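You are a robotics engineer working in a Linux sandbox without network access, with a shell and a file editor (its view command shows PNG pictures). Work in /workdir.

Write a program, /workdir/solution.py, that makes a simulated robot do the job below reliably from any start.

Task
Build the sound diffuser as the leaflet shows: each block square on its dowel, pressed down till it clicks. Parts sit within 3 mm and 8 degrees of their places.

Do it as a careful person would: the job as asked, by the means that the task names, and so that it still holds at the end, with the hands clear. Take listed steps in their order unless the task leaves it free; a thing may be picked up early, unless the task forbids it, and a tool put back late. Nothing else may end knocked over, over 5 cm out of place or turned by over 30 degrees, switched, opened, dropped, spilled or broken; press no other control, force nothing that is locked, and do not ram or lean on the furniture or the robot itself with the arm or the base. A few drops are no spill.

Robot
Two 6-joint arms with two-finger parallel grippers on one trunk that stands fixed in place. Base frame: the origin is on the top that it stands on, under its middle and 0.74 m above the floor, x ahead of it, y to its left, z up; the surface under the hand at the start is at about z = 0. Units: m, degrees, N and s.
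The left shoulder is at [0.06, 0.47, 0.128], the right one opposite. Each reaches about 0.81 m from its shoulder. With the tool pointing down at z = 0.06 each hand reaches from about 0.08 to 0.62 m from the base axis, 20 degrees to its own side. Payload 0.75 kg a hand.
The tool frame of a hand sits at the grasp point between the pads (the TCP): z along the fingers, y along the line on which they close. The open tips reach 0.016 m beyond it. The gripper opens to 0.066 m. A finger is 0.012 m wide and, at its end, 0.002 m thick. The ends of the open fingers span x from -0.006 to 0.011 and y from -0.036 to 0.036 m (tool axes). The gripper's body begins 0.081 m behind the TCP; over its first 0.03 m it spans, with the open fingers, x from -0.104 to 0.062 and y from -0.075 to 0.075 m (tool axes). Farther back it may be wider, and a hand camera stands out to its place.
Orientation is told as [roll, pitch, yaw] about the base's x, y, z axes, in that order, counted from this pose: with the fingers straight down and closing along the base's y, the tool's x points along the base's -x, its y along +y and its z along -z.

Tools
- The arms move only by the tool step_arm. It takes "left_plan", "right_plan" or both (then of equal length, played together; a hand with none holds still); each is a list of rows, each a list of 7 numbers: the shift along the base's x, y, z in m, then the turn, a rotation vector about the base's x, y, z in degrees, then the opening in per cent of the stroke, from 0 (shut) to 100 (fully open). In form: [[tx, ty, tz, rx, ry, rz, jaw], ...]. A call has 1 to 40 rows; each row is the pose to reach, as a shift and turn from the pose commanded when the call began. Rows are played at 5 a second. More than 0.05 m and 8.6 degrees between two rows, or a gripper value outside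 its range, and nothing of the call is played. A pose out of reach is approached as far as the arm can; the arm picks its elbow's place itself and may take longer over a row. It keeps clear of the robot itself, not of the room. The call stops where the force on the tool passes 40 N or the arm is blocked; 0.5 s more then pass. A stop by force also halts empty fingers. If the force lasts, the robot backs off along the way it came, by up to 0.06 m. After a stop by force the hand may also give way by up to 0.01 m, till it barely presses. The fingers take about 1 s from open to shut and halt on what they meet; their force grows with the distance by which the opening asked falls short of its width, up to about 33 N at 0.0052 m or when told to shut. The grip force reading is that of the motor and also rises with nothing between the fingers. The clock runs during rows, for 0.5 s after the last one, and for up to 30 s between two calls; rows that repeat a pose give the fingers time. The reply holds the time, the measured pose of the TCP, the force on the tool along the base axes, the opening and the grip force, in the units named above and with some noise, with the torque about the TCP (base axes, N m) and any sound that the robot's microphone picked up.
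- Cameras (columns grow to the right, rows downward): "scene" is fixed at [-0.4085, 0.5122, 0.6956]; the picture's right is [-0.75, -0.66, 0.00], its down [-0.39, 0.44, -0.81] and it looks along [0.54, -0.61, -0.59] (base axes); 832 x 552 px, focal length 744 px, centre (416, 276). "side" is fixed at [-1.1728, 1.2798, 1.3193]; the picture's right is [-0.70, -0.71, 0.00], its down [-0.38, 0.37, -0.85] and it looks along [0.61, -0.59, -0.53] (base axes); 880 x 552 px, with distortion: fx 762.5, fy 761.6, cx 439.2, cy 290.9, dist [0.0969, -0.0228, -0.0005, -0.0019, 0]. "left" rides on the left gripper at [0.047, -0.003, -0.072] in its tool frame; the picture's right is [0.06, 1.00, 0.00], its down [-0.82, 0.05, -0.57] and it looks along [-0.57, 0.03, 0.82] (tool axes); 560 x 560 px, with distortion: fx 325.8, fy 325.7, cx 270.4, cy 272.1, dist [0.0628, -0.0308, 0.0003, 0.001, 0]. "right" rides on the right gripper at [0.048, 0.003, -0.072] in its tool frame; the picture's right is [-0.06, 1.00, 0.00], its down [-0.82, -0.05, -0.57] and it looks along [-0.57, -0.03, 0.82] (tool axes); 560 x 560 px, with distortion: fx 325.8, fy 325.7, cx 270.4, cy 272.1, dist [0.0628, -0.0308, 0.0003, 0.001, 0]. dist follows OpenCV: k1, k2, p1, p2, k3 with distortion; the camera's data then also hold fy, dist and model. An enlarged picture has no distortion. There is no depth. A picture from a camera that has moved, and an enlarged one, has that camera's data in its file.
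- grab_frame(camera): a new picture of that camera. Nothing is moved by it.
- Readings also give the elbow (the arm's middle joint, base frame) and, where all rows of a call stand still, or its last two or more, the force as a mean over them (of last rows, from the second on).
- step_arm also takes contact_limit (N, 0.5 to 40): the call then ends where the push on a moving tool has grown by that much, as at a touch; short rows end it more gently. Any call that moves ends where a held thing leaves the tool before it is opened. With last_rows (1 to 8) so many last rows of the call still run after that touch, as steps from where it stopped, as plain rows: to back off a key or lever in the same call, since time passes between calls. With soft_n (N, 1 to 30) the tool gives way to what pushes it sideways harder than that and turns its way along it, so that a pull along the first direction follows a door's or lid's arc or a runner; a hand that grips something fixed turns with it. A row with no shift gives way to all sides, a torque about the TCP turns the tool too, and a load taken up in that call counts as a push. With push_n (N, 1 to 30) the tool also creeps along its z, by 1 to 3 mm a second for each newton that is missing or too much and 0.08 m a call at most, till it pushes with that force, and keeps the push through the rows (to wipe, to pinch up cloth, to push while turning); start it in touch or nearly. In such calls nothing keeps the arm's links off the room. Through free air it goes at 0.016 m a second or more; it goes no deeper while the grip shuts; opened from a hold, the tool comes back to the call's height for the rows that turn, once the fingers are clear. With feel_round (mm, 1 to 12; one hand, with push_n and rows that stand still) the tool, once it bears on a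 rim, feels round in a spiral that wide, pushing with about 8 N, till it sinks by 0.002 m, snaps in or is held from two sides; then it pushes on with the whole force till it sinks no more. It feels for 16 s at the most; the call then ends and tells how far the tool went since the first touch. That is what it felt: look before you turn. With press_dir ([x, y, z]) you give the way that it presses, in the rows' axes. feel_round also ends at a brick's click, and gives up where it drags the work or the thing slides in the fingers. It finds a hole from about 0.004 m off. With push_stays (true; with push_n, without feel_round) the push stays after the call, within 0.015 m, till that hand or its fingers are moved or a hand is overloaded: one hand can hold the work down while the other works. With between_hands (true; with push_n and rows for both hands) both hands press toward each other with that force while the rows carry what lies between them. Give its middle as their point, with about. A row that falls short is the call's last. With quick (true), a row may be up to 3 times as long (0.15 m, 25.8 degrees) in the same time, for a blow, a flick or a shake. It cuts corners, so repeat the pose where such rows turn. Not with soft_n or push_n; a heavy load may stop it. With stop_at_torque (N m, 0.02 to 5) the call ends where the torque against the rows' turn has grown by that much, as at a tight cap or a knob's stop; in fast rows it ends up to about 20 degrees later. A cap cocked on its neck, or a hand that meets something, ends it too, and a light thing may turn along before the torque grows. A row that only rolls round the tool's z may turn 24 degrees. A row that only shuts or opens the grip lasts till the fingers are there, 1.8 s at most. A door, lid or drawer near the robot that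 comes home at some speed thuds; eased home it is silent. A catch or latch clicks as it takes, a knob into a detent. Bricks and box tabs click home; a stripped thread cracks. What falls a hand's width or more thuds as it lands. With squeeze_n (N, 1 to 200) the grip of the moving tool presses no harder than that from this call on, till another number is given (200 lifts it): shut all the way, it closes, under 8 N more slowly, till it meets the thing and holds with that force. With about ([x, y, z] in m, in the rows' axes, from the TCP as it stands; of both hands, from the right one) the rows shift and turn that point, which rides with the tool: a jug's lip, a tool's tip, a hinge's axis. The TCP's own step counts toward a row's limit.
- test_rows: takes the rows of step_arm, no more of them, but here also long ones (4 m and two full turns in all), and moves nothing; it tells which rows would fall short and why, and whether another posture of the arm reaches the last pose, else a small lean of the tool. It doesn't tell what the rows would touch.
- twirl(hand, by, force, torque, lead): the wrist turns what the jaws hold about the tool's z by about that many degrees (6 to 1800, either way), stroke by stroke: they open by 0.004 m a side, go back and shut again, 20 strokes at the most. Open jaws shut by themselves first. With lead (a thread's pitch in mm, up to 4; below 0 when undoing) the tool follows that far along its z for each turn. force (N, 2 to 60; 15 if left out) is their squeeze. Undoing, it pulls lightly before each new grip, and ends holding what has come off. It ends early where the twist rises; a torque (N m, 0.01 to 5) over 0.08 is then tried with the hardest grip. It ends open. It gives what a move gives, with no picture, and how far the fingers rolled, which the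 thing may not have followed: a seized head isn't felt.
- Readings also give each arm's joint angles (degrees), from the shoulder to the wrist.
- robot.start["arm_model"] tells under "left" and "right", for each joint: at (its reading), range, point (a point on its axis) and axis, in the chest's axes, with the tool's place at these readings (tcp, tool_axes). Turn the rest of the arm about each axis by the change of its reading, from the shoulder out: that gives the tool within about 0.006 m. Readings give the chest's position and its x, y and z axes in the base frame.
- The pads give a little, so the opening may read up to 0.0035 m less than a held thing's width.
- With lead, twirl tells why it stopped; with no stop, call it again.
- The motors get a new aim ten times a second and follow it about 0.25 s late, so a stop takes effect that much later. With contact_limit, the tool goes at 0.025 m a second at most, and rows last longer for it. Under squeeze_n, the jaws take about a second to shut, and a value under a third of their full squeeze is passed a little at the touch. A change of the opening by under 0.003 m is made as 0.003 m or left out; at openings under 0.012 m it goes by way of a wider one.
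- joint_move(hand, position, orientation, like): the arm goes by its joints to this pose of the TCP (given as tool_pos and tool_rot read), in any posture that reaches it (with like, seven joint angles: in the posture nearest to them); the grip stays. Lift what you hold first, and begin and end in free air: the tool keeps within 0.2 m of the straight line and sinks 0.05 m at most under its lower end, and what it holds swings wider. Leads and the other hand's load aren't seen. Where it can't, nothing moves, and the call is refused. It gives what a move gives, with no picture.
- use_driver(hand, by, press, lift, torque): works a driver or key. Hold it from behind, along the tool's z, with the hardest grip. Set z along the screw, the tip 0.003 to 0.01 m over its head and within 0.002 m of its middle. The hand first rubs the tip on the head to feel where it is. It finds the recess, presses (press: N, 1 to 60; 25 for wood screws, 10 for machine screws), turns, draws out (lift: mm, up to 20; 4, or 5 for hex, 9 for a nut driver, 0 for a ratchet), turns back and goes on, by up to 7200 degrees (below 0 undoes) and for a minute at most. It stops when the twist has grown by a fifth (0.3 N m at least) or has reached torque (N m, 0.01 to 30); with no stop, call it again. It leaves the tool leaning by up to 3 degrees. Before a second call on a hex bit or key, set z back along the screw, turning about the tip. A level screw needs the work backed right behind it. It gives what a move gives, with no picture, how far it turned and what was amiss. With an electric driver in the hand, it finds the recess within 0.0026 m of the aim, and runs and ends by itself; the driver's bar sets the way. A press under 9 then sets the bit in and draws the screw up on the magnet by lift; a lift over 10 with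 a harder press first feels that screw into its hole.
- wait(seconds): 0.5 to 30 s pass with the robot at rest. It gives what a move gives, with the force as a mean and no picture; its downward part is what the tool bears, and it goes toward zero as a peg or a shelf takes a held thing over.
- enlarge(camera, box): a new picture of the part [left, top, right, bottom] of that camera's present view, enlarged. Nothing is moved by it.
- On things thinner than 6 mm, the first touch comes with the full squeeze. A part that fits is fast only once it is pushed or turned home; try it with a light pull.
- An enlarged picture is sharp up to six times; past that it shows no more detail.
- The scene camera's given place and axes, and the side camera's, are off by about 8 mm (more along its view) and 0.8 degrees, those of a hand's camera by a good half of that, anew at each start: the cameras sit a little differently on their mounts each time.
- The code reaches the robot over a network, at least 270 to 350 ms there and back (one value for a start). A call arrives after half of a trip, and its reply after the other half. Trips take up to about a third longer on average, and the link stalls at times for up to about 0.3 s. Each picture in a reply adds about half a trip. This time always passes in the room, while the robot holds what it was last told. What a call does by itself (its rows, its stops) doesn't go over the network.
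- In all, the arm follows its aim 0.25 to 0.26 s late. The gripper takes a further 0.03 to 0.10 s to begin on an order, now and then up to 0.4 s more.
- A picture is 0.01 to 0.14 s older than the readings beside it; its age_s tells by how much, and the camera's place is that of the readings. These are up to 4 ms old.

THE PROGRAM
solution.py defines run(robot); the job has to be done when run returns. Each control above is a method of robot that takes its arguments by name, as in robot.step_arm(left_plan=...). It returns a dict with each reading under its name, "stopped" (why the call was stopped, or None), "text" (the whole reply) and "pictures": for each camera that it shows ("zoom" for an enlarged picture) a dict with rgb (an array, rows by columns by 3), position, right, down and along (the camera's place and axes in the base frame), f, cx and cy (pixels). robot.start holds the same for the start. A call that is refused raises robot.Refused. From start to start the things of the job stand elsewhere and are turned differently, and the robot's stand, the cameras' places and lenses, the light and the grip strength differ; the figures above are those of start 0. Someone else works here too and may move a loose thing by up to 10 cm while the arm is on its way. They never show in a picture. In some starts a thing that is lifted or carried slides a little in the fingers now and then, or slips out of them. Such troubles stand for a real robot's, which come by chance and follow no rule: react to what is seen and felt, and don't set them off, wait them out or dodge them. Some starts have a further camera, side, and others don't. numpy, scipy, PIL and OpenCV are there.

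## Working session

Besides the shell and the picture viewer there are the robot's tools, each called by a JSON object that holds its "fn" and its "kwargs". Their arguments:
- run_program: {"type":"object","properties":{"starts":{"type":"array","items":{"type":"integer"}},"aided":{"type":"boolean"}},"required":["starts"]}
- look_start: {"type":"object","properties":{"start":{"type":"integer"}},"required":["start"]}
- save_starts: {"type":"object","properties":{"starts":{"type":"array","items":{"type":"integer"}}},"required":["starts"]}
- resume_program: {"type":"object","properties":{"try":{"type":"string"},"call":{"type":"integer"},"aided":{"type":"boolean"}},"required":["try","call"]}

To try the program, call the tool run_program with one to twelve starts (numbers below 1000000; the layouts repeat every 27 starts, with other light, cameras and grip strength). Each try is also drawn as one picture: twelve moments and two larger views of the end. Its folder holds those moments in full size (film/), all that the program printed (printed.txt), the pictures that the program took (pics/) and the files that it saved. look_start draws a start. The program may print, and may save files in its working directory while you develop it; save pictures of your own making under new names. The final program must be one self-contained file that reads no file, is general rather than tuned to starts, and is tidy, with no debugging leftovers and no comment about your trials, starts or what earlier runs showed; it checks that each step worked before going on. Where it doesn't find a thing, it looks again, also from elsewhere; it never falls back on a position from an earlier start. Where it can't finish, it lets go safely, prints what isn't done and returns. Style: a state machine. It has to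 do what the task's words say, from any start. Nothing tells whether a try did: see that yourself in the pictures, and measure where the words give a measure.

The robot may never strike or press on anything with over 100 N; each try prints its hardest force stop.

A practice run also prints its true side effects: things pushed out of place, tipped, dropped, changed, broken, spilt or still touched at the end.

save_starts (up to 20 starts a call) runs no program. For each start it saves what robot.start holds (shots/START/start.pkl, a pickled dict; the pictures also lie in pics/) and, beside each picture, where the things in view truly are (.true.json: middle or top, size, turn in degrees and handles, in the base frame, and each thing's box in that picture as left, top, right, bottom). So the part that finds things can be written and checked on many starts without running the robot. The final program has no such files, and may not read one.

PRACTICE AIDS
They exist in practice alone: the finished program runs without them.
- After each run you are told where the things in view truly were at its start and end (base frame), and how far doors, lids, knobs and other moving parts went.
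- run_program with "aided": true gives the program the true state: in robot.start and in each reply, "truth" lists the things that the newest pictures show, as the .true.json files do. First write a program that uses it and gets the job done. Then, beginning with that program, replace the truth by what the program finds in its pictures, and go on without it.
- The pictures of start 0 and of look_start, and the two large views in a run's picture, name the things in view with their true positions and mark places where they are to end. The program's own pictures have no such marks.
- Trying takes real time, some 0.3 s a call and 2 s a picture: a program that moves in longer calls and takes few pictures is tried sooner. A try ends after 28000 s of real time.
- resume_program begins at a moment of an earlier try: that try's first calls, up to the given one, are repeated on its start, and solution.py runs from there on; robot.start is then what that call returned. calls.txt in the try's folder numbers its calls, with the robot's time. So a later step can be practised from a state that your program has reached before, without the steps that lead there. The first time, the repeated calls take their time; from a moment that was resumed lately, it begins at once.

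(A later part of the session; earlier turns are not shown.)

```bash
cd /workdir/dev; cat src/e_plan.py src/f_job.py
```

```text
# --------------------------------------------------------------------------------------- planning

PAD = np.array([0.0, 0.0, 0.012])       # where the fingers pinch, in the tool's frame
TAKE_GAP, LEAVE_GAP = 0.054, 0.047      # openings round a loose block and round a seated one
ROOM = 0.012                            # kept to everything on the way

Grasp = namedtuple("Grasp", "lean roll depth by_top cost")  # the lean from the block's axis, the pads' depth under its top
Hold = namedtuple("Hold", "cost pose slot")                 # pose is the block's, turned so that the grasp fits it
Move = namedtuple("Move", "block side grasp start end")


def usual_grasps(colour):
    """By the top, shallow enough to clear the neighbours on the board; or by the body, to turn a block over."""
    by_top = [Grasp(lean * DEG, 0, sink - 0.004 * np.cos(lean * DEG) - 0.011 * np.sin(lean * DEG), True, cost + abs(lean - 18) / 80)
              for lean in (10, 18, 26, 33, 40) for sink, cost in ((0.036, 0.0), (0.023, 0.15), (0.017, 0.7))]
    by_body = [Grasp(sign * lean * DEG, 0, LENGTH[colour] * (0.38 if lean < 90 else 0.5), False, abs(lean - 48) / 150)
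               for lean in (40, 48, 56, 66, 78, 90, 132) for sign in (-1, 1)]
    return list(itertools.product(SHOULDER, by_top + by_body))


def awkward_grasps(colour):
    """To get a block out of a tight place: near its ends, and with the hand tipped sideways."""
    length = LENGTH[colour]
    grasps = [Grasp(sign * lean * DEG, roll * DEG, depth, False, 0.5 + abs(roll) / 8)
              for lean in (0, 15, 30, 45, 60, 75, 90, 105, 120, 135) for sign in (-1, 1) for roll in (0, -9, 9, -18, 18)
              for depth in (0.012, length / 2, length - 0.012) if depth * np.cos(lean * DEG) < 0.05]
    return list(itertools.product(SHOULDER, grasps))


def grasp_pose(colour, grasp):
    """The tool in the block's frame."""
    axes = tool_axes(0, grasp.lean, grasp.roll)
    return frame(axes, Z * (LENGTH[colour] / 2 - grasp.depth) - axes @ PAD)


def seat_pose(colour, slot):
    return slot_pose(slot) @ shift(z=LENGTH[colour] / 2)


def entry_height(board, slot):
    """How far above its seat a block clears the dowel and the neighbours."""
    return max([DOWEL_HEIGHT] + [2 * block.half[2] for other, block in board.seated.items()
                                 if max(abs(other[0] - slot[0]), abs(other[1] - slot[1])) == 1])


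def hold_cost(world, side, tool, lift, gap, boxes):
    """How awkward a tool pose is that has to be reached from lift above; None where it can't be done."""
    postures = reach(side, tool), reach(side, shift(z=lift) @ tool)
    if postures[0] is None or postures[1] is None:
        return None
    clear = world.clearance(side, postures[0], hand_points(gap), boxes)
    if clear < 0.0015:
        return None
    slack = min((postures - JOINT_LOW).min(), (JOINT_HIGH - postures).min())
    twist = 0.08 * abs(postures[0][3]) + 0.04 * abs(postures[0][5])
    failed = sum(distance(pose, tool) < 0.02 and angle(pose, tool) < 13 * DEG for pose in world.mishaps[side])
    return max(0, 1 - clear / 0.01) ** 2 + 0.4 * max(0, 1 - slack / (12 * DEG)) + twist + 1.5 * failed


def holds(world, colour, pose, grasps, boxes, slot=None):
    """The ways to hold a block at this pose, by (arm, grasp)."""
    lift, gap = (0.04, TAKE_GAP) if slot is None else (entry_height(world.board, slot) + 0.008, LEAVE_GAP)
    quarters, found = [pose @ frame(rz(k * np.pi / 2)) for k in range(4)], {}
    for side, grasp in grasps:
        if grasp.by_top and abs(pose[2, 2]) < 0.7 or not grasp.by_top and slot is not None:
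            continue
        relative = grasp_pose(colour, grasp)
        for turned in quarters:
            tool = turned @ relative
            if tool[2, 2] < 0.05 and abs(tool[2, 1]) < 0.72:
                cost = hold_cost(world, side, tool, lift, gap, boxes)
                if cost is not None:
                    keep_cheaper(found, (side, grasp), Hold(cost + grasp.cost / 2, turned, slot))
    return found


def keep_cheaper(table, key, hold):
    if key not in table or hold.cost < table[key].cost:
        table[key] = hold


def spots(world, block, count):
    """Free places on the table, as (cost, place): roomy ones on the block's way to the board come first."""
    taken = np.uint8(world.heights > 0)
    for box in world.boxes(block):
        GRID.fill(taken, box.corners(), 1)
    room = cv2.distanceTransform(1 - taken, cv2.DIST_L2, 5) * GRID.cell
    places = GRID.points()
    cost = sum(np.linalg.norm(places[..., :2] - pose[:2, 3], axis=2) for pose in (block.pose, world.board.pose))
    cost += 15 * np.maximum(0.08 - room, 0)
    arm_length = np.min([np.linalg.norm(places[..., :2] - shoulder[:2], axis=2) for shoulder in SHOULDER.values()], axis=0)
    cost[(room < 0.042) | (places[..., 0] < 0.08) | (arm_length < 0.2) | (arm_length > 0.58)] = 99
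    found = []
    while len(found) < count and cost.min() < 99:
        row, column = np.unravel_index(cost.argmin(), cost.shape)
        found.append((cost[row, column], places[row, column]))
        cv2.circle(cost, (int(column), int(row)), int(0.045 / GRID.cell), 99, -1)
    return found


def plan_move(world, block, side_in_use, thorough):
    """The first move of the shortest chain that ends with the block on a dowel, or None."""
    colour, board, boxes = block.colour, world.board, world.obstacles(block)
    grasps, onward, rests = usual_grasps(colour), {}, None
    starts = holds(world, colour, block.pose, grasps, boxes)
    if thorough:
        awkward = holds(world, colour, block.pose, awkward_grasps(colour), boxes)
        starts.update(sorted(awkward.items(), key=lambda item: item[1].cost)[:4])
        grasps += [key for key in starts if key not in grasps]
    if not starts:
        return None
    for slot in board.open_slots(colour):
        for key, hold in holds(world, colour, board.pose @ seat_pose(colour, slot), grasps, boxes, slot).items():
            keep_cheaper(onward, key, hold)
    for _ in range(5 if thorough else 2):
        choices = [(starts[key].cost + onward[key].cost + 0.15 * (key[0] != side_in_use), key) for key in starts if key in onward]
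        if choices:
            key = min(choices)[1]
            return Move(block, *key, starts[key], onward[key])
        if rests is None:
            postures = [(yaw, False) for yaw in (0, 30, 60)] + [(yaw, True) for yaw in range(0, 360, 60) if thorough]
            rests = [(cost, holds(world, colour, resting(colour, place, yaw * DEG, lying).pose, grasps, boxes))
                     for cost, place in spots(world, block, 20 if thorough else 7) for yaw, lying in postures]
        before = dict(onward)
        for cost, ways in rests:
            rest = min([ways[key].cost + before[key].cost for key in ways if key in before], default=None)
            for key, hold in ways.items() if rest is not None else ():
                keep_cheaper(onward, key, hold._replace(cost=2 + cost + rest + hold.cost))
    return None


def raised(side, q, level):
    """A posture with the tool at this level or above, drawn in as far as that takes."""
    pose = forward(side, q)
    inward = rz(q[0]) @ -X
    for drawn in (0, 0.02, 0.04, 0.07, 0.1, -0.04):
        lifted = reach(side, shift(*(inward * drawn + Z * max(level - pose[2, 3], 0))) @ pose)
        if lifted is not None:
            return lifted
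    return q


def find_way(world, side, start, goal, points, boxes):
    """Postures from start to goal that keep clear of everything, as low as can be."""
    ends = [(forward(side, q), min(world.clearance(side, q, points, boxes), ROOM) - 0.002) for q in (start, goal)]

    def free(q):
        tool = forward(side, q)
        needed = min(ROOM, *(clear + 0.1 * distance(tool, end) for end, clear in ends))
        return world.clearance(side, q, points, boxes) > needed

    for tucked, level in itertools.product((False, True), (0, 0.08, 0.105, 0.13, 0.16, 0.19, 0.23, 0.28)):
        corners = [start, raised(side, start, level), raised(side, goal, level), goal]
        if tucked:
            corners[2:2] = [np.array([np.clip(q[0], -60 * DEG, 60 * DEG), -3 * DEG, 85 * DEG, 0, 70 * DEG, q[5]])
                            for q in corners[1:3]]
        path = [q for a, b in zip(corners, corners[1:]) if abs(a - b).max() > 1e-3 for q in [*swing(side, a, b), b]]
        if all(free(q) and free((q + last) / 2) for last, q in zip([start, *path], path)):
            return path or [goal]
    raise NoWay(f"no free way for the {side} arm")


def vantages(world, arm, target, distances, leans=(-10, 5, 20), rolls=(0,)):
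    """Postures from which the arm's camera sees a point."""
    points, boxes, found = hand_points(arm.gap), world.obstacles(), []
    for yaw, lean, roll, away in itertools.product(range(0, 360, 30), leans, rolls, distances):
        q = reach(arm.side, arm.looking(target, away, tool_axes(yaw * DEG, lean * DEG, roll * DEG)), 3 * DEG)
        if q is not None and world.clearance(arm.side, q, points, boxes) > 0.02:
            found.append(q)
    return found


def effort(start, goal):
    return float(np.linalg.norm((goal - start) * [2, 1.5, 1, 1, 1, 0.5]))


# ---------------------------------------------------------------------------------------- the job

OUTWARD = {"left": 1, "right": -1}
SURVEY = ((0.10, 0.03), (0.13, 0.22), (0.30, 0.26), (0.30, 0.46), (0.52, 0.46), (0.57, 0.29), (0.48, 0.08))  # x, y outward
IN_HAND = np.array([0.8 * DEG, 2 * DEG, 0.8 * DEG, 0.002, 0.001, 0.002])        # how far a held block may be off
AIMS = [(radius * np.cos(2.4 * k), radius * np.sin(2.4 * k))                    # for the hole, in a widening spiral
        for k, radius in enumerate(0.0006 * np.sqrt(np.maximum(np.arange(14) - 2, 0)))]
MAX_TROUBLES = 60


def percent(gap):
    return 100 * gap / STROKE


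class Job:
    """The state machine: each state is a method that returns the next one."""

    def __init__(self, robot):
        self.robot = robot
        self.arms = {side: Arm(robot, side) for side in SHOULDER}
        self.arm = self.arms["left"]
        self.world = World()
        self.views = []         # of the survey under way
        self.move = None        # the move under way
        self.held = None        # the pose of its block in the tool's frame, while that is in the fingers
        self.place = None       # where the last trouble came up
        self.troubles = 0

    def run(self):
        state = self.begin
        while state is not None:
            try:
                state = state()
            except (Trouble, self.robot.Refused) as trouble:
                self.troubles += 1
                print(f"{state.__name__}: {trouble}")
                state = self.recover if self.troubles < MAX_TROUBLES else None

    # ------------------------------------------------------------------------------------- helpers

    def look(self):
        view = self.arm.view(self.world.tone)
        self.world.tone = view.table
        return view

    def travel(self, goal):
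        arm, points, block = self.arm, hand_points(self.arm.gap), None
        if self.held is not None:
            block = self.move.block
            points = np.vstack([points, np.pad(apply(self.held, LATTICE * block.half), ((0, 0), (0, 1)))])
        arm.follow(find_way(self.world, arm.side, arm.q, goal, points, self.world.obstacles(block)))

    def parking(self, side):
        return solve(side, frame(tool_axes(0), (0.3, 0.44 * OUTWARD[side], 0.24)))

    def use(self, side):
        """Makes this the arm at work, with the other one out of the way."""
        if side != self.arm.side:
            self.travel(self.parking(self.arm.side))
            self.arm = self.arms[side]

    def look_from(self, postures, cost):
        """A view from the cheapest of these postures that the arm gets to; None if there is none."""
        for q in sorted(postures, key=cost)[:5]:
            try:
                self.travel(q)
            except NoWay:
                continue
            return self.look()
        return None

    def look_at(self, target, distances, unlike=(), leans=(-10, 5, 20)):
        """A view of a point from a handy place, away from where the given views were taken."""
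        def cost(q):
            eye = forward(self.arm.side, q) @ self.arm.mount
            return effort(self.arm.q, q) - 25 * min([0.15, *(distance(eye, view.pose) for view in unlike)])

        return self.look_from(vantages(self.world, self.arm, target, distances, leans), cost)

    def nearer_side(self, point):
        return "left" if point[1] + 0.08 * OUTWARD[self.arm.side] > 0 else "right"

    def sweep(self):
        """Views of the table's half on the side of the arm at work."""
        for x, y in SURVEY:
            view = self.look_at(np.array([x, y * OUTWARD[self.arm.side], 0.02]), (0.27, 0.32), self.views[-3:])
            self.views += [view] if view else []

    def find_board(self):
        """Looks for the board anywhere in front of the robot; returns the view and the fit."""
        board = self.world.board or Board(None)
        for x, y in ((0.3, 0), (0.2, 0), (0.38, 0), (0.3, 0.15), (0.3, -0.15)):
            view = self.look_at(np.array([x, y, FACE_Z]), (0.36,), leans=(5, 20, 35))
            fit = view and board.search(view)
            if fit and fit.support > 0.6 and fit.count > 90:
                board.pose = fit.pose if board.pose is None else board.pose
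                self.world.board = board
                return view, fit
        raise Trouble("can't find the board")

    def check_board(self, view, others):
        """Corrects the board's pose by a view; tells whether the view showed it where it was expected."""
        fit = self.world.board.refit(view, others)
        if fit.support > 0.5 and fit.count > 20:
            self.world.board.pose = fit.pose
        return self.world.board.pose is fit.pose

    def relocate(self, view, block):
        """Corrects a loose block's pose, and which end has the hole, by a close view."""
        others = self.world.boxes(block)
        fit = max((fit_block(view, block, spread(0.7, 5, 4, 2), radii, others) for radii in ((8, 4, 2), (24, 12, 6, 3, 2))),
                  key=lambda fit: fit.support)
        if fit.support < 0.55 or fit.count < 12:
            raise Trouble(f"the {block.colour} block isn't where it was")
        block.pose, block.hole = fit.pose, min(block.hole, 2)
        block.add_evidence(2 * hole_evidence(view, block, others))

    def check_hold(self):
        """Measures how the block sits in the fingers; returns the view."""
        arm, block = self.arm, self.move.block
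        if not arm.holds():
            raise Trouble(f"the {block.colour} block has left the fingers")
        view = self.look()
        block.pose = view.tool @ self.held
        others = self.world.boxes(block)
        best = fit_block(view, block, IN_HAND, (6, 3, 2), others, held=True)
        if best.support < 0.7:
            for turn, slide in itertools.product((0, -6, 6, -14, 14, -26, 26), (0, 0.004, 0.009, -0.004)):
                slipped = frame(ry(turn * DEG), PAD) @ shift(*-PAD) @ self.held
                block.pose = shift(z=-slide) @ view.tool @ slipped
                fit = fit_block(view, block, IN_HAND, (12, 6, 3, 2), others, held=True)
                best = fit if fit.support > best.support + 0.08 else best
        block.pose = best.pose
        if best.support < 0.4:
            raise Trouble(f"can't see how the {block.colour} block sits in the fingers")
        self.held = inverse(view.tool) @ best.pose
        return view

    def tool_for(self, block_pose):
        return block_pose @ inverse(self.held)

    def over_seat(self, height, aside=(0, 0)):
        """The tool pose that has the held block this far above its seat."""
        board, end = self.world.board.pose, self.move.end
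        quarter = round(heading(board[:3, :3].T @ end.pose[:3, 0]) / (np.pi / 2))
        return self.tool_for(board @ seat_pose(self.move.block.colour, end.slot) @ frame(rz(quarter * np.pi / 2), (*aside, height)))

    def foot(self):
        return self.held @ shift(z=-self.move.block.half[2])

    def foot_offset(self):
        """Where the held block's hole is, from the foot of its dowel."""
        return (inverse(self.world.board.pose @ slot_pose(self.move.end.slot)) @ self.arm.pose @ self.foot())[:3, 3]

    def posture(self, tool):
        q = reach(self.arm.side, tool, -5 * DEG)
        if q is None:
            raise Trouble(f"out of the {self.arm.side} arm's reach")
        return q

    def let_go(self, gap):
        """Opens the fingers and lifts them off the block."""
        self.arm.grip(percent(gap))
        self.held = None
        self.arm.line(shift(z=self.move.grasp.depth + 0.024) @ self.arm.pose, 0.012)

    # -------------------------------------------------------------------------------------- states

    def begin(self):
        for side, arm in self.arms.items():
            arm.jump(self.parking(side))
        return self.study

    def study(self):
        """Each arm finds the board, calibrates itself on it, and looks over its half of the table."""
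        world, sightings, self.views = self.world, [], []
        for side in sorted(self.arms, key=lambda side: side != self.arm.side):
            self.use(side)
            view, fit = self.find_board()
            postures = vantages(world, self.arm, fit.pose[:3, 3], (0.25, 0.32, 0.4), (-5, 10, 25, 40), (-25, 0, 25))
            tried = []
            while view and len(tried) < 14:
                tried.append(self.arm.q)
                self.views.append(view)
                if fit.support > 0.6 and fit.count > 60:
                    sightings.append((view, inverse(view.pose) @ fit.pose))
                    calibrate(self.arms, world.board, sightings)
                if sum(seen.side == side for seen, _ in sightings) == 8:
                    break
                view = self.look_from(postures, lambda q: 0.3 * effort(self.arm.q, q) - min(effort(q, old) for old in tried))
                fit = view and world.board.search(view, world.board.pose)
            else:
                raise Trouble(f"the {side} arm saw the board too seldom")
            self.sweep()
        for view in self.views:
            self.arms[view.side].locate(view)
        world.find_blocks(self.views)
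        world.carve(self.views)
        self.views = []
        return self.choose

    def choose(self):
        """Takes up the leaflet's first step that isn't done, with the block that is easiest to get."""
        world = self.world
        colours = [colour for colour in LENGTH if world.board.open_slots(colour)]
        if not colours:
            return self.finish
        blocks = [block for block in world.blocks if block.colour == colours[0]]
        if not blocks:
            raise Trouble(f"no {colours[0]} block in sight")
        blocks.sort(key=lambda block: (block.failures, block.pose[2, 2] < 0.9, distance(block.pose, self.arm.pose)))
        for thorough, block in itertools.product((False, True), blocks):
            self.move = plan_move(world, block, self.arm.side, thorough)
            if self.move:
                return self.approach if block.hole >= 1 or abs(block.pose[2, 2]) > 0.7 else self.peek
        raise Trouble(f"no way to take a {colours[0]} block")

    def peek(self):
        """Looks at an end of a lying block, to learn which one has the hole."""
        block = self.move.block
        self.use(self.move.side)

        def cost(q):
            eye = forward(self.arm.side, q) @ self.arm.mount
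            end, size = nearer_end(eye, block)
            sight_line = np.linspace(apply(block.pose, Z * end * block.half[2]), eye[:3, 3], 20)
            screened = box_distances(sight_line, self.world.boxes(block)).min() < 0.008
            return effort(self.arm.q, q) - 300 * min(size, 0.03) + 20 * screened

        view = self.look_from(vantages(self.world, self.arm, block.pose[:3, 3], (0.18, 0.24), (10, 22, 34)), cost)
        if view:
            self.relocate(view, block)
        block.hole = max(block.hole, 1)
        return self.choose

    def approach(self):
        """Looks at the block from just short of the grasp."""
        world, (block, side, grasp, start, _) = self.world, self.move
        self.use(side)
        arm = self.arm
        arm.jump(arm.q)
        arm.jaw = percent(TAKE_GAP)
        tool = start.pose @ grasp_pose(block.colour, grasp)
        stands = [reach(side, shift(z=up) @ tool @ shift(z=-back)) for up in (0.015, 0.035, 0.06) for back in (0.065, 0.045)]
        stands = [q for q in stands if q is not None and world.clearance(side, q, hand_points(TAKE_GAP), world.obstacles()) > 0.006]
        if stands:
            self.travel(stands[0])
        view = self.look() if stands else self.look_at(block.pose[:3, 3], (0.16, 0.2, 0.26))
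        if view is None:
            raise Trouble(f"no view of the {block.colour} block")
        before = block.pose
        self.relocate(view, block)
        if distance(block.pose, before) > 0.008 or angle(block.pose, before) > 10 * DEG:
            return self.choose
        self.move = self.move._replace(start=start._replace(pose=block.pose @ inverse(before) @ start.pose))
        return self.take

    def take(self):
        arm, (block, _, grasp, start, _) = self.arm, self.move
        relative = grasp_pose(block.colour, grasp)
        tool = start.pose @ relative
        self.travel(self.posture(shift(z=0.038) @ tool))
        arm.line(tool, 0.012)
        if arm.settle(tool, 0.0013, tries=3) > 0.004:
            raise Trouble("something is in the fingers' way")
        arm.grip(SHUT)
        if not arm.holds():
            raise Trouble(f"missed the {block.colour} block")
        self.held = inverse(arm.pose) @ start.pose
        turn = difference(self.held, inverse(relative))[1]
        self.held = frame(ry(turn) @ relative[:3, :3].T, self.held[:3, 3] * [1, 0, 1])
        arm.line(shift(z=0.035) @ tool, 0.012)
        self.check_hold()
        return self.set_down if self.move.end.slot is None else self.line_up

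    def set_down(self):
        """Rests the block on the table, the way that the next grasp needs."""
        arm, block, end = self.arm, self.move.block, self.move.end
        self.travel(self.posture(shift(z=0.025) @ self.tool_for(end.pose)))
        self.check_hold()
        tool = self.tool_for(end.pose)
        self.posture(tool)
        arm.line(shift(z=0.005) @ tool, 0.01)
        arm.line(shift(z=-0.0015) @ tool, 0.003)
        if not arm.holds():
            raise Trouble(f"the {block.colour} block has left the fingers")
        block.pose = frame(end.pose[:3, :3], (*(arm.pose @ self.held)[:2, 3], end.pose[2, 3]))
        self.let_go(TAKE_GAP + 0.006)
        return self.choose

    def line_up(self):
        """Brings the block over its dowel, and measures both in one picture."""
        height = entry_height(self.world.board, self.move.end.slot)
        self.travel(self.posture(self.over_seat(height + 0.012)))
        self.sight()
        return self.enter if height > DOWEL_HEIGHT else self.insert

    def sight(self):
        view = self.check_hold()
        if not self.check_board(view, self.world.blocks):
            raise Trouble("the board isn't where it was")

    def feel_way(self, level, depth, tolerance):
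        """Lowers the block lightly past a level at which it may catch, aiming anew till it gets by."""
        arm, drift = self.arm, np.zeros(2)
        for aim in AIMS:
            arm.line(self.over_seat(level + 0.003, aim - drift), 0.008)
            self.sight()
            arm.settle(self.over_seat(level + 0.002, aim - drift), tolerance, self.foot(), 3)
            arm.line(self.over_seat(level - depth, aim - drift), 0.003)
            offset = self.foot_offset()
            if offset[2] < level - 0.0045:
                return
            drift = np.clip(drift + 0.4 * (offset[:2] - aim), -0.002, 0.002)
        raise Trouble(f"the {self.move.block.colour} block doesn't go down")

    def enter(self):
        """Lowers the block in between its neighbours."""
        self.feel_way(entry_height(self.world.board, self.move.end.slot), 0.009, 0.001)
        return self.insert

    def insert(self):
        """Gets the dowel into the hole."""
        self.feel_way(DOWEL_HEIGHT, 0.009, 0.0007)
        return self.press

    def press(self):
        for first, force in ((0, 18), (18, 24), (24, 30), (30, 35)):
            self.arm.push(self.over_seat(0), self.foot(), force, first)
            if self.arm.clicked():
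                return self.release
        raise Trouble("no click")

    def release(self):
        world, block, slot = self.world, self.move.block, self.move.end.slot
        self.arm.follow([self.arm.q])
        world.blocks.remove(block)
        world.board.seated[slot] = Box(block.colour, seat_pose(block.colour, slot), block.half)
        self.let_go(LEAVE_GAP)
        return self.choose

    def recover(self):
        """Gets the hand clear after a trouble."""
        arm = self.arm
        self.place = arm.pose[:3, 3] * [1, 1, 0]
        if self.move:
            block, side, grasp, start, end = self.move
            block.failures += 1
            self.world.mishaps[side].append((start if self.held is None else end).pose @ grasp_pose(block.colour, grasp))
        if self.held is not None and not arm.holds():
            self.world.blocks.remove(self.move.block)
            self.held = None
        if self.held is None:
            arm.grip(max(arm.jaw, percent(LEAVE_GAP)))
        arm.rise(max(0.17 - arm.pose[2, 3], 0.04))
        return self.search if self.held is None else self.put_back

    def put_back(self):
        """Rests the held block on the table, on whichever face is easiest."""
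        arm, world, (block, _, grasp, start, _) = self.arm, self.world, self.move
        boxes, ends = world.obstacles(block), []
        for cost, place in [(0, start.pose[:3, 3]), *spots(world, block, 8)]:
            for yaw, lying in itertools.product(np.arange(0, 360, 30) * DEG, (False, True)):
                for quarter in range(4 if lying else 1):
                    pose = resting(block.colour, place, yaw, lying).pose @ frame(rz(quarter * np.pi / 2))
                    awkward = hold_cost(world, arm.side, self.tool_for(pose), 0.04, TAKE_GAP, boxes)
                    if awkward is not None:
                        ends.append(Hold(cost + awkward + lying, pose, None))
        if not ends:
            raise Trouble(f"no room to put the {block.colour} block down")
        self.move = self.move._replace(end=min(ends, key=lambda end: end.cost))
        return self.set_down

    def search(self):
        """Looks round the place of the trouble, and then all over the table, till every block is accounted for."""
        world, self.views, self.move = self.world, [], None
        for _ in range(3):
            view = self.look_at(self.place, (0.28, 0.33), self.views)
            self.views += [view] if view else []
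        for side in (None, *sorted(self.arms, key=lambda side: side != self.arm.side)):
            if side:
                self.use(side)
                self.sweep()
            world.forget(self.views)
            world.find_blocks(self.views)
            if not any(world.missing(colour) for colour in LENGTH):
                break
        return self.choose

    def finish(self):
        self.travel(self.parking(self.arm.side))
        return None


def run(robot):
    Job(robot).run()
```

```bash
cd /workdir/dev; for f in build.sh trace.py replay.py ed.py lib.py hm.py w.py t8.py sv.py bv.py fv.py nw.py st.py tr.sh t9.py e4.py; do echo "#### $f"; cat $f; done; ls ../runs; ls ../runs/019_start0; du -sh ../runs; df -h /workdir /tmp
```

```text
#### build.sh
#!/bin/bash
# build.sh            -> final solution; build.sh probe.py -> sources plus a dev run()
cd /workdir/dev; cat src/*.py $@ > ../solution.py; python3 -m py_compile ../solution.py && wc -l ../solution.py
#### trace.py


# ---- dev tracing (not part of the final file)
import pickle as _pk, time as _tm, builtins as _bi, traceback as _tb, os as _os
_U=np.array([57.3]*3+[1000]*3)
class _Rec:
    def __init__(s,robot):
        s._r=robot;s.start=robot.start;s.Refused=robot.Refused;s.f=open('rec.pkl','wb');s.n=0;s.t=0;s._put('start',{},robot.start)
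    def _put(s,name,kw,r):
        if isinstance(r,dict): r={**r,'pictures':{k:{**p,'rgb':cv2.imencode('.png',p['rgb'])[1]} for k,p in r['pictures'].items()}}
        _pk.dump((name,kw,r),s.f);s.f.flush()
    def __getattr__(s,name):
        def call(**kw):
            s.n+=1
            try: r=getattr(s._r,name)(**kw)
            except s.Refused as e: s._put(name,kw,str(e));raise
            s._put(name,kw,r);s.t=r.get('time_s',s.t)
            h=[l for l in r['text'].split('\n') if l.startswith('heard')]
            if h or r['stopped']: _log('   <',name,h,r['stopped'])
            return r
        return call
_R=None;_LF=None;_JOB=None;_STOP=globals().get('_STOP')
def _log(*a):
    with np.printoptions(precision=1,suppress=True,linewidth=200):
        _bi.print(f'[{_R.n} {_R.t:.0f}]',*[round(x,2) if isinstance(x,float) else x for x in a],file=_LF,flush=True)
def print(*a):
    _log('!!',*a);_bi.print(f'[{_R.n}]',*[str(x)[:110] for x in a])
def _wrap(cls,name,after=None,before=None):
    f=getattr(cls,name)
    def g(self,*a,**k):
        b=before(self,*a,**k) if before else None
        r=f(self,*a,**k)
        if after: after(self,r,b,*a,**k)
        return r
    g.__name__=name;setattr(cls,name,g)
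def _bl(b): return f'{b.colour} {np.round(b.pose[:3,3]*1e3).astype(int)} z{np.round(b.pose[:3,2],2)} yaw{heading(b.pose[:3,2] if abs(b.pose[2,2])<.7 else b.pose[:3,0])/DEG:.0f} h{b.hole:.1f}'
def _chosen(j,r,b):
    m=j.move
    if r in(j.approach,j.peek): _log('MOVE',_bl(m.block),m.side,f'lean{m.grasp.lean/DEG:.0f} d{m.grasp.depth*1e3:.0f}',round(m.start.cost,2),round(m.end.cost,2),m.end.slot,m.end.pose[:3,3]*1e3,f'cpu{_tm.process_time():.0f}')
def _studied(j,r,b):
    for s,a in j.arms.items(): _log(s,a.offsets/DEG,difference(a.mount,a.given_mount)*_U)
    _log('board',j.world.board.pose[:3,3]*1e3,heading(j.world.board.pose[:3,0])/DEG,'blocks',len(j.world.blocks))
    for x in j.world.blocks: _log('  ',_bl(x))
    _pk.dump(([(x.colour,x.pose,x.hole) for x in j.world.blocks],j.world.board.pose,j.world.heights),open('world.pkl','wb'))
    if _STOP=='study': raise SystemExit
_FITS=[]
def _fitted(f,r,b,view,guess,parts,*a,**k): _FITS.append((f,))
def _last(n):
    fs=_FITS[n:];best=max(fs,key=lambda e:e[0].support)[0] if fs else None;del _FITS[:]
    return f'fits{len(fs)} sup{best.support:.2f} n{best.count}' if fs else ''
def _install():
    _wrap(Fit,'__init__',_fitted)
    _wrap(Job,'choose',_chosen);_wrap(Job,'study',_studied)
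    _wrap(Job,'check_hold',lambda j,r,b:_log(' hold',_last(b[0]),difference(j.held,b[1])*_U),lambda j:(len(_FITS),j.held))
    _wrap(Job,'check_board',lambda j,r,b,*a:_log(' board',_last(b[0]),difference(j.world.board.pose,b[1])*_U),lambda j,*a:(len(_FITS),j.world.board.pose))
    _wrap(Job,'relocate',lambda j,r,b,v,k:_log(' seen',_last(max(len(_FITS)-2,0)),difference(k.pose,b)*_U,round(k.hole,1)),lambda j,v,k:k.pose)
    _wrap(Job,'foot_offset',lambda j,r,b:_log('   foot',r*1e3))
    _wrap(Arm,'settle',lambda a,r,b,*x,**k:_log('   settle',_R.n-b,r*1e3),lambda a,*x,**k:_R.n)
    _wrap(Arm,'push',lambda a,r,b,p,q,f,*x:_log('   push',f,a.reply[a.side+'_wrist_force'],(a.pose@q-p@q)[:3,3]*1e3))
def run(robot):
    global _R,_LF,_JOB
    _R=robot if type(robot).__name__=='Replay' else _Rec(robot);_LF=open('trace.txt','w');_install();_JOB=Job(_R)
    try: _JOB.run()
    except SystemExit: pass
    except Exception: _log(_tb.format_exc());_bi.print(_tb.format_exc()[-500:])
    _bi.print('seated',len(_JOB.world.board.seated) if _JOB.world.board else None,'cpu',round(_tm.process_time()))
#### replay.py
"""replay(run, upto, own=True): runs the program on recorded replies; returns its namespace."""
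import pickle,cv2,os,glob,numpy as np
class Replay:
    class Refused(Exception): pass
    def __init__(s,d,upto,hook=None):
        s.f=open(d+'/rec.pkl','rb');s.n=0;s.t=0;s.upto=upto;s.start=s._get()[2];s.dev=0
    def _get(s):
        name,kw,r=pickle.load(s.f)
        if isinstance(r,dict): r['pictures']={k:{**p,'rgb':cv2.imdecode(p['rgb'],1)} for k,p in r['pictures'].items()}
        return name,kw,r
    def __getattr__(s,name):
        def call(**kw):
            s.n+=1
            if s.n>s.upto: raise SystemExit
            try: n,k,r=s._get()
            except EOFError: raise SystemExit
            if n!=name: print('diverged at',s.n,n,name);raise SystemExit
            if isinstance(r,str): raise s.Refused(r)
            s.t=r.get('time_s',s.t);s.last=r;return r
        return call
def rundir(r): return glob.glob(f'/workdir/runs/{r}*')[0]
def replay(r,upto=10**9,own=True,pre=None):
    d=rundir(r);ns={}
    src=open(d+'/solution.py').read() if own else ''.join(open(f).read() for f in sorted(glob.glob('/workdir/dev/src/*.py')))+open('/workdir/dev/trace.py').read()
    open('/tmp/replayed.py','w').write(src);exec(compile(src,'/tmp/replayed.py','exec'),ns);os.makedirs('/tmp/rp',exist_ok=True);cwd=os.getcwd();os.chdir('/tmp/rp')
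    if pre: pre(ns)
    ns['run'](Replay(d,upto));os.chdir(cwd);return ns
def records(r):
    R=Replay(rundir(r),0);n=0
    yield 0,'start',{},R.start
    while True:
        try: e=R._get()
        except EOFError: return
        n+=1;yield (n,*e)
#### ed.py
def sub(f,*pairs):
    p=f if f.startswith('/') else '/workdir/dev/src/'+f;s=open(p).read()
    for a,b in zip(pairs[::2],pairs[1::2]):
        assert s.count(a)==1,(f,a,s.count(a));s=s.replace(a,b)
    open(p,'w').write(s)
def between(f,a,b,new):
    p='/workdir/dev/src/'+f;s=open(p).read();assert s.count(a)==1,(a,s.count(a));i=s.index(a);j=s.index(b,i+len(a)) if b else len(s)
    open(p,'w').write(s[:i]+new+s[j:])
#### lib.py
import glob,pickle,sys,time,os
for _f in sorted(glob.glob('/workdir/dev/src/*.py')): exec(compile(open(_f).read(),_f,'exec'))
np.set_printoptions(precision=2,suppress=True,linewidth=170)
U=np.array([57.3]*3+[1000]*3)
def draw(v,boxes=(),dowels=(),sc=1,text='',gamma=1):
    im=cv2.resize(v.rgb,None,fx=sc,fy=sc,interpolation=cv2.INTER_CUBIC).clip(0,255)
    im=(255*(im/255)**gamma).astype('u1')
    rows=[box_edges(v,b) for b in boxes]+([g[1] for g in dowel_edges(v,dowels)] if len(dowels) else [])
    for E in rows:
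        for u in v.project(E[:,:3]):
            if abs(u).max()<5000: cv2.circle(im,tuple(int(x) for x in ((u+.5)*sc-.5)*16),14,(255,0,255),-1,cv2.LINE_AA,4)
    cs,_=cv2.findContours(v.fingers.astype('u1'),0,1);cv2.drawContours(im,[(c*sc).astype('i4') for c in cs],-1,(0,120,255))
    cv2.putText(im,text,(5,im.shape[0]-8),0,.6,(255,255,255),2)
    return im
def sheet(ims,n=3,f='/workdir/m.png'):
    ims=list(ims)
    while len(ims)%n: ims.append(ims[0]*0)
    cv2.imwrite(f,np.vstack([np.hstack(ims[i:i+n]) for i in range(0,len(ims),n)])[...,::-1])
#### hm.py
from lib import *
from replay import rundir
def hmap(heights,boxes,sc=2):
    im=cv2.applyColorMap(np.uint8(np.sqrt(np.clip(heights/.3,0,1))*255),cv2.COLORMAP_VIRIDIS)[...,::-1].copy();im[heights>.9]=90
    im=cv2.resize(im,None,fx=sc,fy=sc,interpolation=0)
    col=dict(cream=(255,240,200),yellow=(255,200,0),red=(255,40,40),teal=(0,220,220),brown=(160,90,40),wood=(220,170,110),brass=(255,255,0))
    for b in boxes:
        c=(b.corners()[:,1::-1]-GRID.low[::-1])/GRID.cell*sc+sc/2;cv2.polylines(im,[cv2.convexHull(c.astype('i4'))],True,col[b.colour],1)
    return im[::-1,::-1].copy()
if __name__=='__main__':
    ims=[]
    for r in sys.argv[1:]:
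        bl,B,h=pickle.load(open(rundir(r)+'/world.pkl','rb'));ims.append(hmap(h,[Block(c,p) for c,p,_ in bl]+Board(B).boxes()))
    sheet(ims,2)
#### w.py
from lib import *
from replay import rundir
def load(r):
    bl,B,h=pickle.load(open(rundir(r)+'/world.pkl','rb'))
    w=World();w.board=Board(B);w.blocks=[Block(c,p) for c,p,_ in bl]
    for b,(_,_,ho) in zip(w.blocks,bl): b.hole=ho
    w.chart(h);return w
#### t8.py
from w import *
def simulate(w,verbose=True):
    side='left';n=0;t0=time.time()
    for colour in LENGTH:
        while True:
            blocks=[b for b in w.blocks if b.colour==colour]
            if not blocks: break
            blocks.sort(key=lambda b:(b.pose[2,2]<.9,))
            m=None
            for th,b in itertools.product((False,True),blocks):
                m=plan_move(w,b,side,th)
                if m: break
            if not m:
                print('   STUCK',[(b.colour,b.pose[:3,3].round(3)) for b in blocks])
                for b in blocks: w.blocks.remove(b)
                break
            n+=1;side=m.side
            if verbose: print(colour,(b.pose[:3,3]*1e3).round(),m.side,round(m.grasp.lean/DEG),round(m.grasp.roll/DEG),round(m.grasp.depth*1e3),round(m.start.cost,2),round(m.end.cost,2),m.end.slot,(m.end.pose[:3,3]*1e3).round(),th)
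            if m.end.slot is None: b.pose=m.end.pose
            else:
                w.blocks.remove(b);w.board.seated[m.end.slot]=Box(colour,seat_pose(colour,m.end.slot),b.half)
            if n>70: print('LOOP');return
    print('moves',n,'seated',len(w.board.seated),'time',round(time.time()-t0))
if __name__=='__main__':
  for r in sys.argv[1:]: simulate(load(r),len(sys.argv)==2)
#### sv.py
"""survey views of a run, cached"""
from lib import *
from replay import replay,rundir
def survey(r):
    f=f'/tmp/sv_{r}.pkl'
    if not os.path.exists(f):
        box={}
        def pre(ns):
            def fb(self,views,*a):
                box['d']=([(dict(rgb=v.rgb.astype('u1'),f=v.focal[0],fy=v.focal[1],cx=v.centre[0]+.5,cy=v.centre[1]+.5,dist=v.dist),v.side,v.reading,v.gap,v.table,v.tool,np.linalg.inv(v.tool)@v.pose) for v in views],self.board.pose);raise SystemExit
            ns['World'].find_blocks=fb
        replay(r,pre=pre);pickle.dump(box['d'],open(f,'wb'))
    vs,B=pickle.load(open(f,'rb'));views=[]
    for p,s,rd,g,t,tool,m in vs:
        v=View(p,s,rd,g,t);v.place(tool,m);views.append(v)
    w=World();w.board=Board(B);return w,views
#### bv.py
"""board views (with a held block) of a run, cached: (call, view, board guess, seated, others, held block)"""
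from lib import *
from replay import replay
def board_views(r):
    f=f'/tmp/bv_{r}.pkl'
    if not os.path.exists(f):
        out=[]
        def pre(ns):
            o=ns['Job'].check_board
            def cb(j,v,others):
                B=j.world.board;g=B.pose;ok=o(j,v,others)
                out.append((ns['_R'].n,(dict(rgb=v.rgb.astype('u1'),f=v.focal[0],fy=v.focal[1],cx=v.centre[0]+.5,cy=v.centre[1]+.5,dist=v.dist),v.side,v.reading,v.gap,v.table,v.tool,np.linalg.inv(v.tool)@v.pose),g,B.pose,{s:(b.colour,b.pose) for s,b in B.seated.items()},[(b.colour,b.pose) for b in others],j.move and (j.move.block.colour,j.move.block.pose,j.move.end.slot)))
                return ok
            ns['Job'].check_board=cb
        replay(r,pre=pre);pickle.dump(out,open(f,'wb'))
    for n,(p,s,rd,g,t,tool,m),guess,res,seated,others,held in pickle.load(open(f,'rb')):
        v=View(p,s,rd,g,t);v.place(tool,m);B=Board(res);B.seated={s:Block(*b) for s,b in seated.items()}
        yield n,v,guess,B,[Block(*b) for b in others],held
#### fv.py
"""fv.py run call[,call..] : replays up to each call and draws the last fits on that view"""
from lib import *
from replay import replay
r=sys.argv[1];calls=[int(c) for c in sys.argv[2].split(',')];ims=[];sc=float(sys.argv[3]) if len(sys.argv)>3 else 1.4
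got={}
def pre(ns):
    f0=ns['_fitted']
    def f(fit,res,b,view,guess,parts,*a,**k):
        f0(fit,res,b,view,guess,parts,*a,**k);n=ns['_R'].n
        if n in calls:
            key=len(parts)>1;d=got.setdefault(n,{})
            if key not in d or fit.support>d[key][0].support: d[key]=(fit,view,parts,k.get('dowels',a[3] if len(a)>3 else ()))
    ns['_fitted']=f
replay(r,max(calls),pre=pre)
for n,d in got.items():
    v=list(d.values())[0][1]
    ims.append(draw(v,[p.moved(f.pose) for f,_,ps,_ in d.values() for p in ps],np.vstack([apply(f.pose,dw) for f,_,_,dw in d.values() if len(dw)]+[np.zeros((0,3))]),sc,f'{n} '+' '.join(f'{f.support:.2f}/{f.count}' for f,*_ in d.values()),.8))
sheet(ims,min(len(ims),2 if sc>1 else 3))
#### nw.py
"""collects the find_way queries of runs"""
from lib import *
from replay import replay
import copy
def ways(r):
    f=f'/tmp/nw_{r}.pkl'
    if not os.path.exists(f):
        out=[];H={}
        def pre(ns):
            o=ns['find_way']
            def fw(w,side,a,b,P,boxes):
                key=hash(w.heights.tobytes());H[key]=w.heights.astype('f4')
                e=[ns['_R'].n,key,side,a,b,P,[(x.colour,x.pose,x.half) for x in boxes],False];out.append(e)
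                p=o(w,side,a,b,P,boxes);e[-1]=len(p);return p
            ns['find_way']=fw;ns['print']=lambda *a:0
        replay(r,pre=pre);pickle.dump((out,H),open(f,'wb'))
    out,H=pickle.load(open(f,'rb'));W={}
    for n,k,side,a,b,P,boxes,ok in out:
        if k not in W: W[k]=World();W[k].chart(H[k])
        yield n,W[k],side,a,b,P,[Box(*x) for x in boxes],ok
if __name__=='__main__':
    for r in sys.argv[1:]: print(r,sum(1 for e in ways(r)))
#### st.py
import sys,re,glob,numpy as np,collections
np.set_printoptions(precision=1,suppress=True,linewidth=150)
S=collections.defaultdict(list)
for f in sorted(glob.glob(f'/workdir/runs/{sys.argv[1]}*/trace.txt')):
    T=open(f).read().split('MOVE')[1:];row=[]
    for t in T:
        if 'push' not in t and 'go down' not in t: continue
        col=t.split()[0];feet=[np.array(x.split(),float) for x in re.findall(r' foot \[(.*?)\]',t)]
        pushes=re.findall(r'push (\d+) \[.*?, .*?, (.*?)\]',t);se=re.search(r'SEATED \w+ \[(.*?)\]',t)
        n=len(feet)-(se is not None);row.append(f'{col[0]}{n}'+('' if pushes else '!'))
        if pushes: S['force'].append(float(pushes[-1][1]));S['np'].append(len(pushes));S['in'].append(feet[n-1])
        S['out']+=[x for x in feet[:n-1] if x[2]<16]
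        if se: S['seat'+col].append(np.array(se[1].split(),float))
    print(f.split('/')[3],' '.join(row))
print('force',np.percentile(S['force'],[0,25,50,75,100]),collections.Counter(S['np']))
for k in S:
    if k.startswith('seat'): print(k,len(S[k]),np.mean(S[k],0),np.std(S[k],0),np.abs(S[k]).max(0))
I,O=np.array(S['in']),np.array(S['out']);ri,ro=np.hypot(*I[:,:2].T),np.hypot(*O[:,:2].T)
b=[0,.5,1,1.5,2,2.5,3,9];print('in ',np.histogram(ri,b)[0],'z',np.percentile(I[:,2],[0,50,100]));print('out',np.histogram(ro,b)[0],'z',np.histogram(O[:,2],np.arange(8,17))[0])
#### tr.sh
#!/bin/bash
# tr.sh run from to
awk -v a=$2 -v b=$3 '{n=substr($1,2)+0} n>=a && n<=b' /workdir/runs/$1/trace.txt | cut -c1-${4:-165}
#### t9.py
from nw import *
for r in ('019_start0','019_start2','019_start14','019_start7'):
  last=None
  for n,w,s,a,b,P,boxes,ok in ways(r):
    if ok or last is not None and abs(last-b).max()<.02: continue
    last=b;print(r[4:],n,s,(a/DEG).round(),(b/DEG).round(),forward(s,a)[:3,3],forward(s,b)[:3,3],round(w.clearance(s,a,P,boxes),3),round(w.clearance(s,b,P,boxes),3))
    o=[]
    for level in (0.08,.13,.19,.28):
        c=[a,raised(s,a,level),raised(s,b,level),b]
        o.append([round(min(w.clearance(s,q,P,boxes) for q in [x,*swing(s,x,y)])*1e3) for x,y in zip(c,c[1:])])
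    print('      ',o)
#### e4.py


MAX_TROUBLES=14
_or=Job.release
def _release(self):
    self.arm.follow([self.arm.q]);self.sight();_log('SEATED',self.move.block.colour,self.foot_offset()*1e3,(self.world.board.pose[:3,:3].T@self.arm.pose[:3,0]).round(1))
    return _or(self)
_release.__name__='release';Job.release=_release
002_start0
003_start0
004_start0
004_start4
005_start0
006_start0
007_start0
007_start5
008_start0
009_start0
010_start0
010_start3
010_start7
011_start0
012_start0
013_start7
014_start0
014_start14
014_start16
014_start7
015_start0
015_start14
015_start16
015_start7
016_start0
016_start14
016_start7
017_start1
017_start14
017_start7
018_start1
019_start0
019_start1
019_start14
019_start2
019_start3
019_start7
calls.txt
film
film.png
pics
printed.txt
rec.pkl
solution.py
trace.txt
world.pkl
1.9G	../runs
Filesystem      Size  Used Avail Use% Mounted on
/dev/vda        252G  3.5G   78G   5% /
/dev/vda        252G  3.5G   78G   5% /
```

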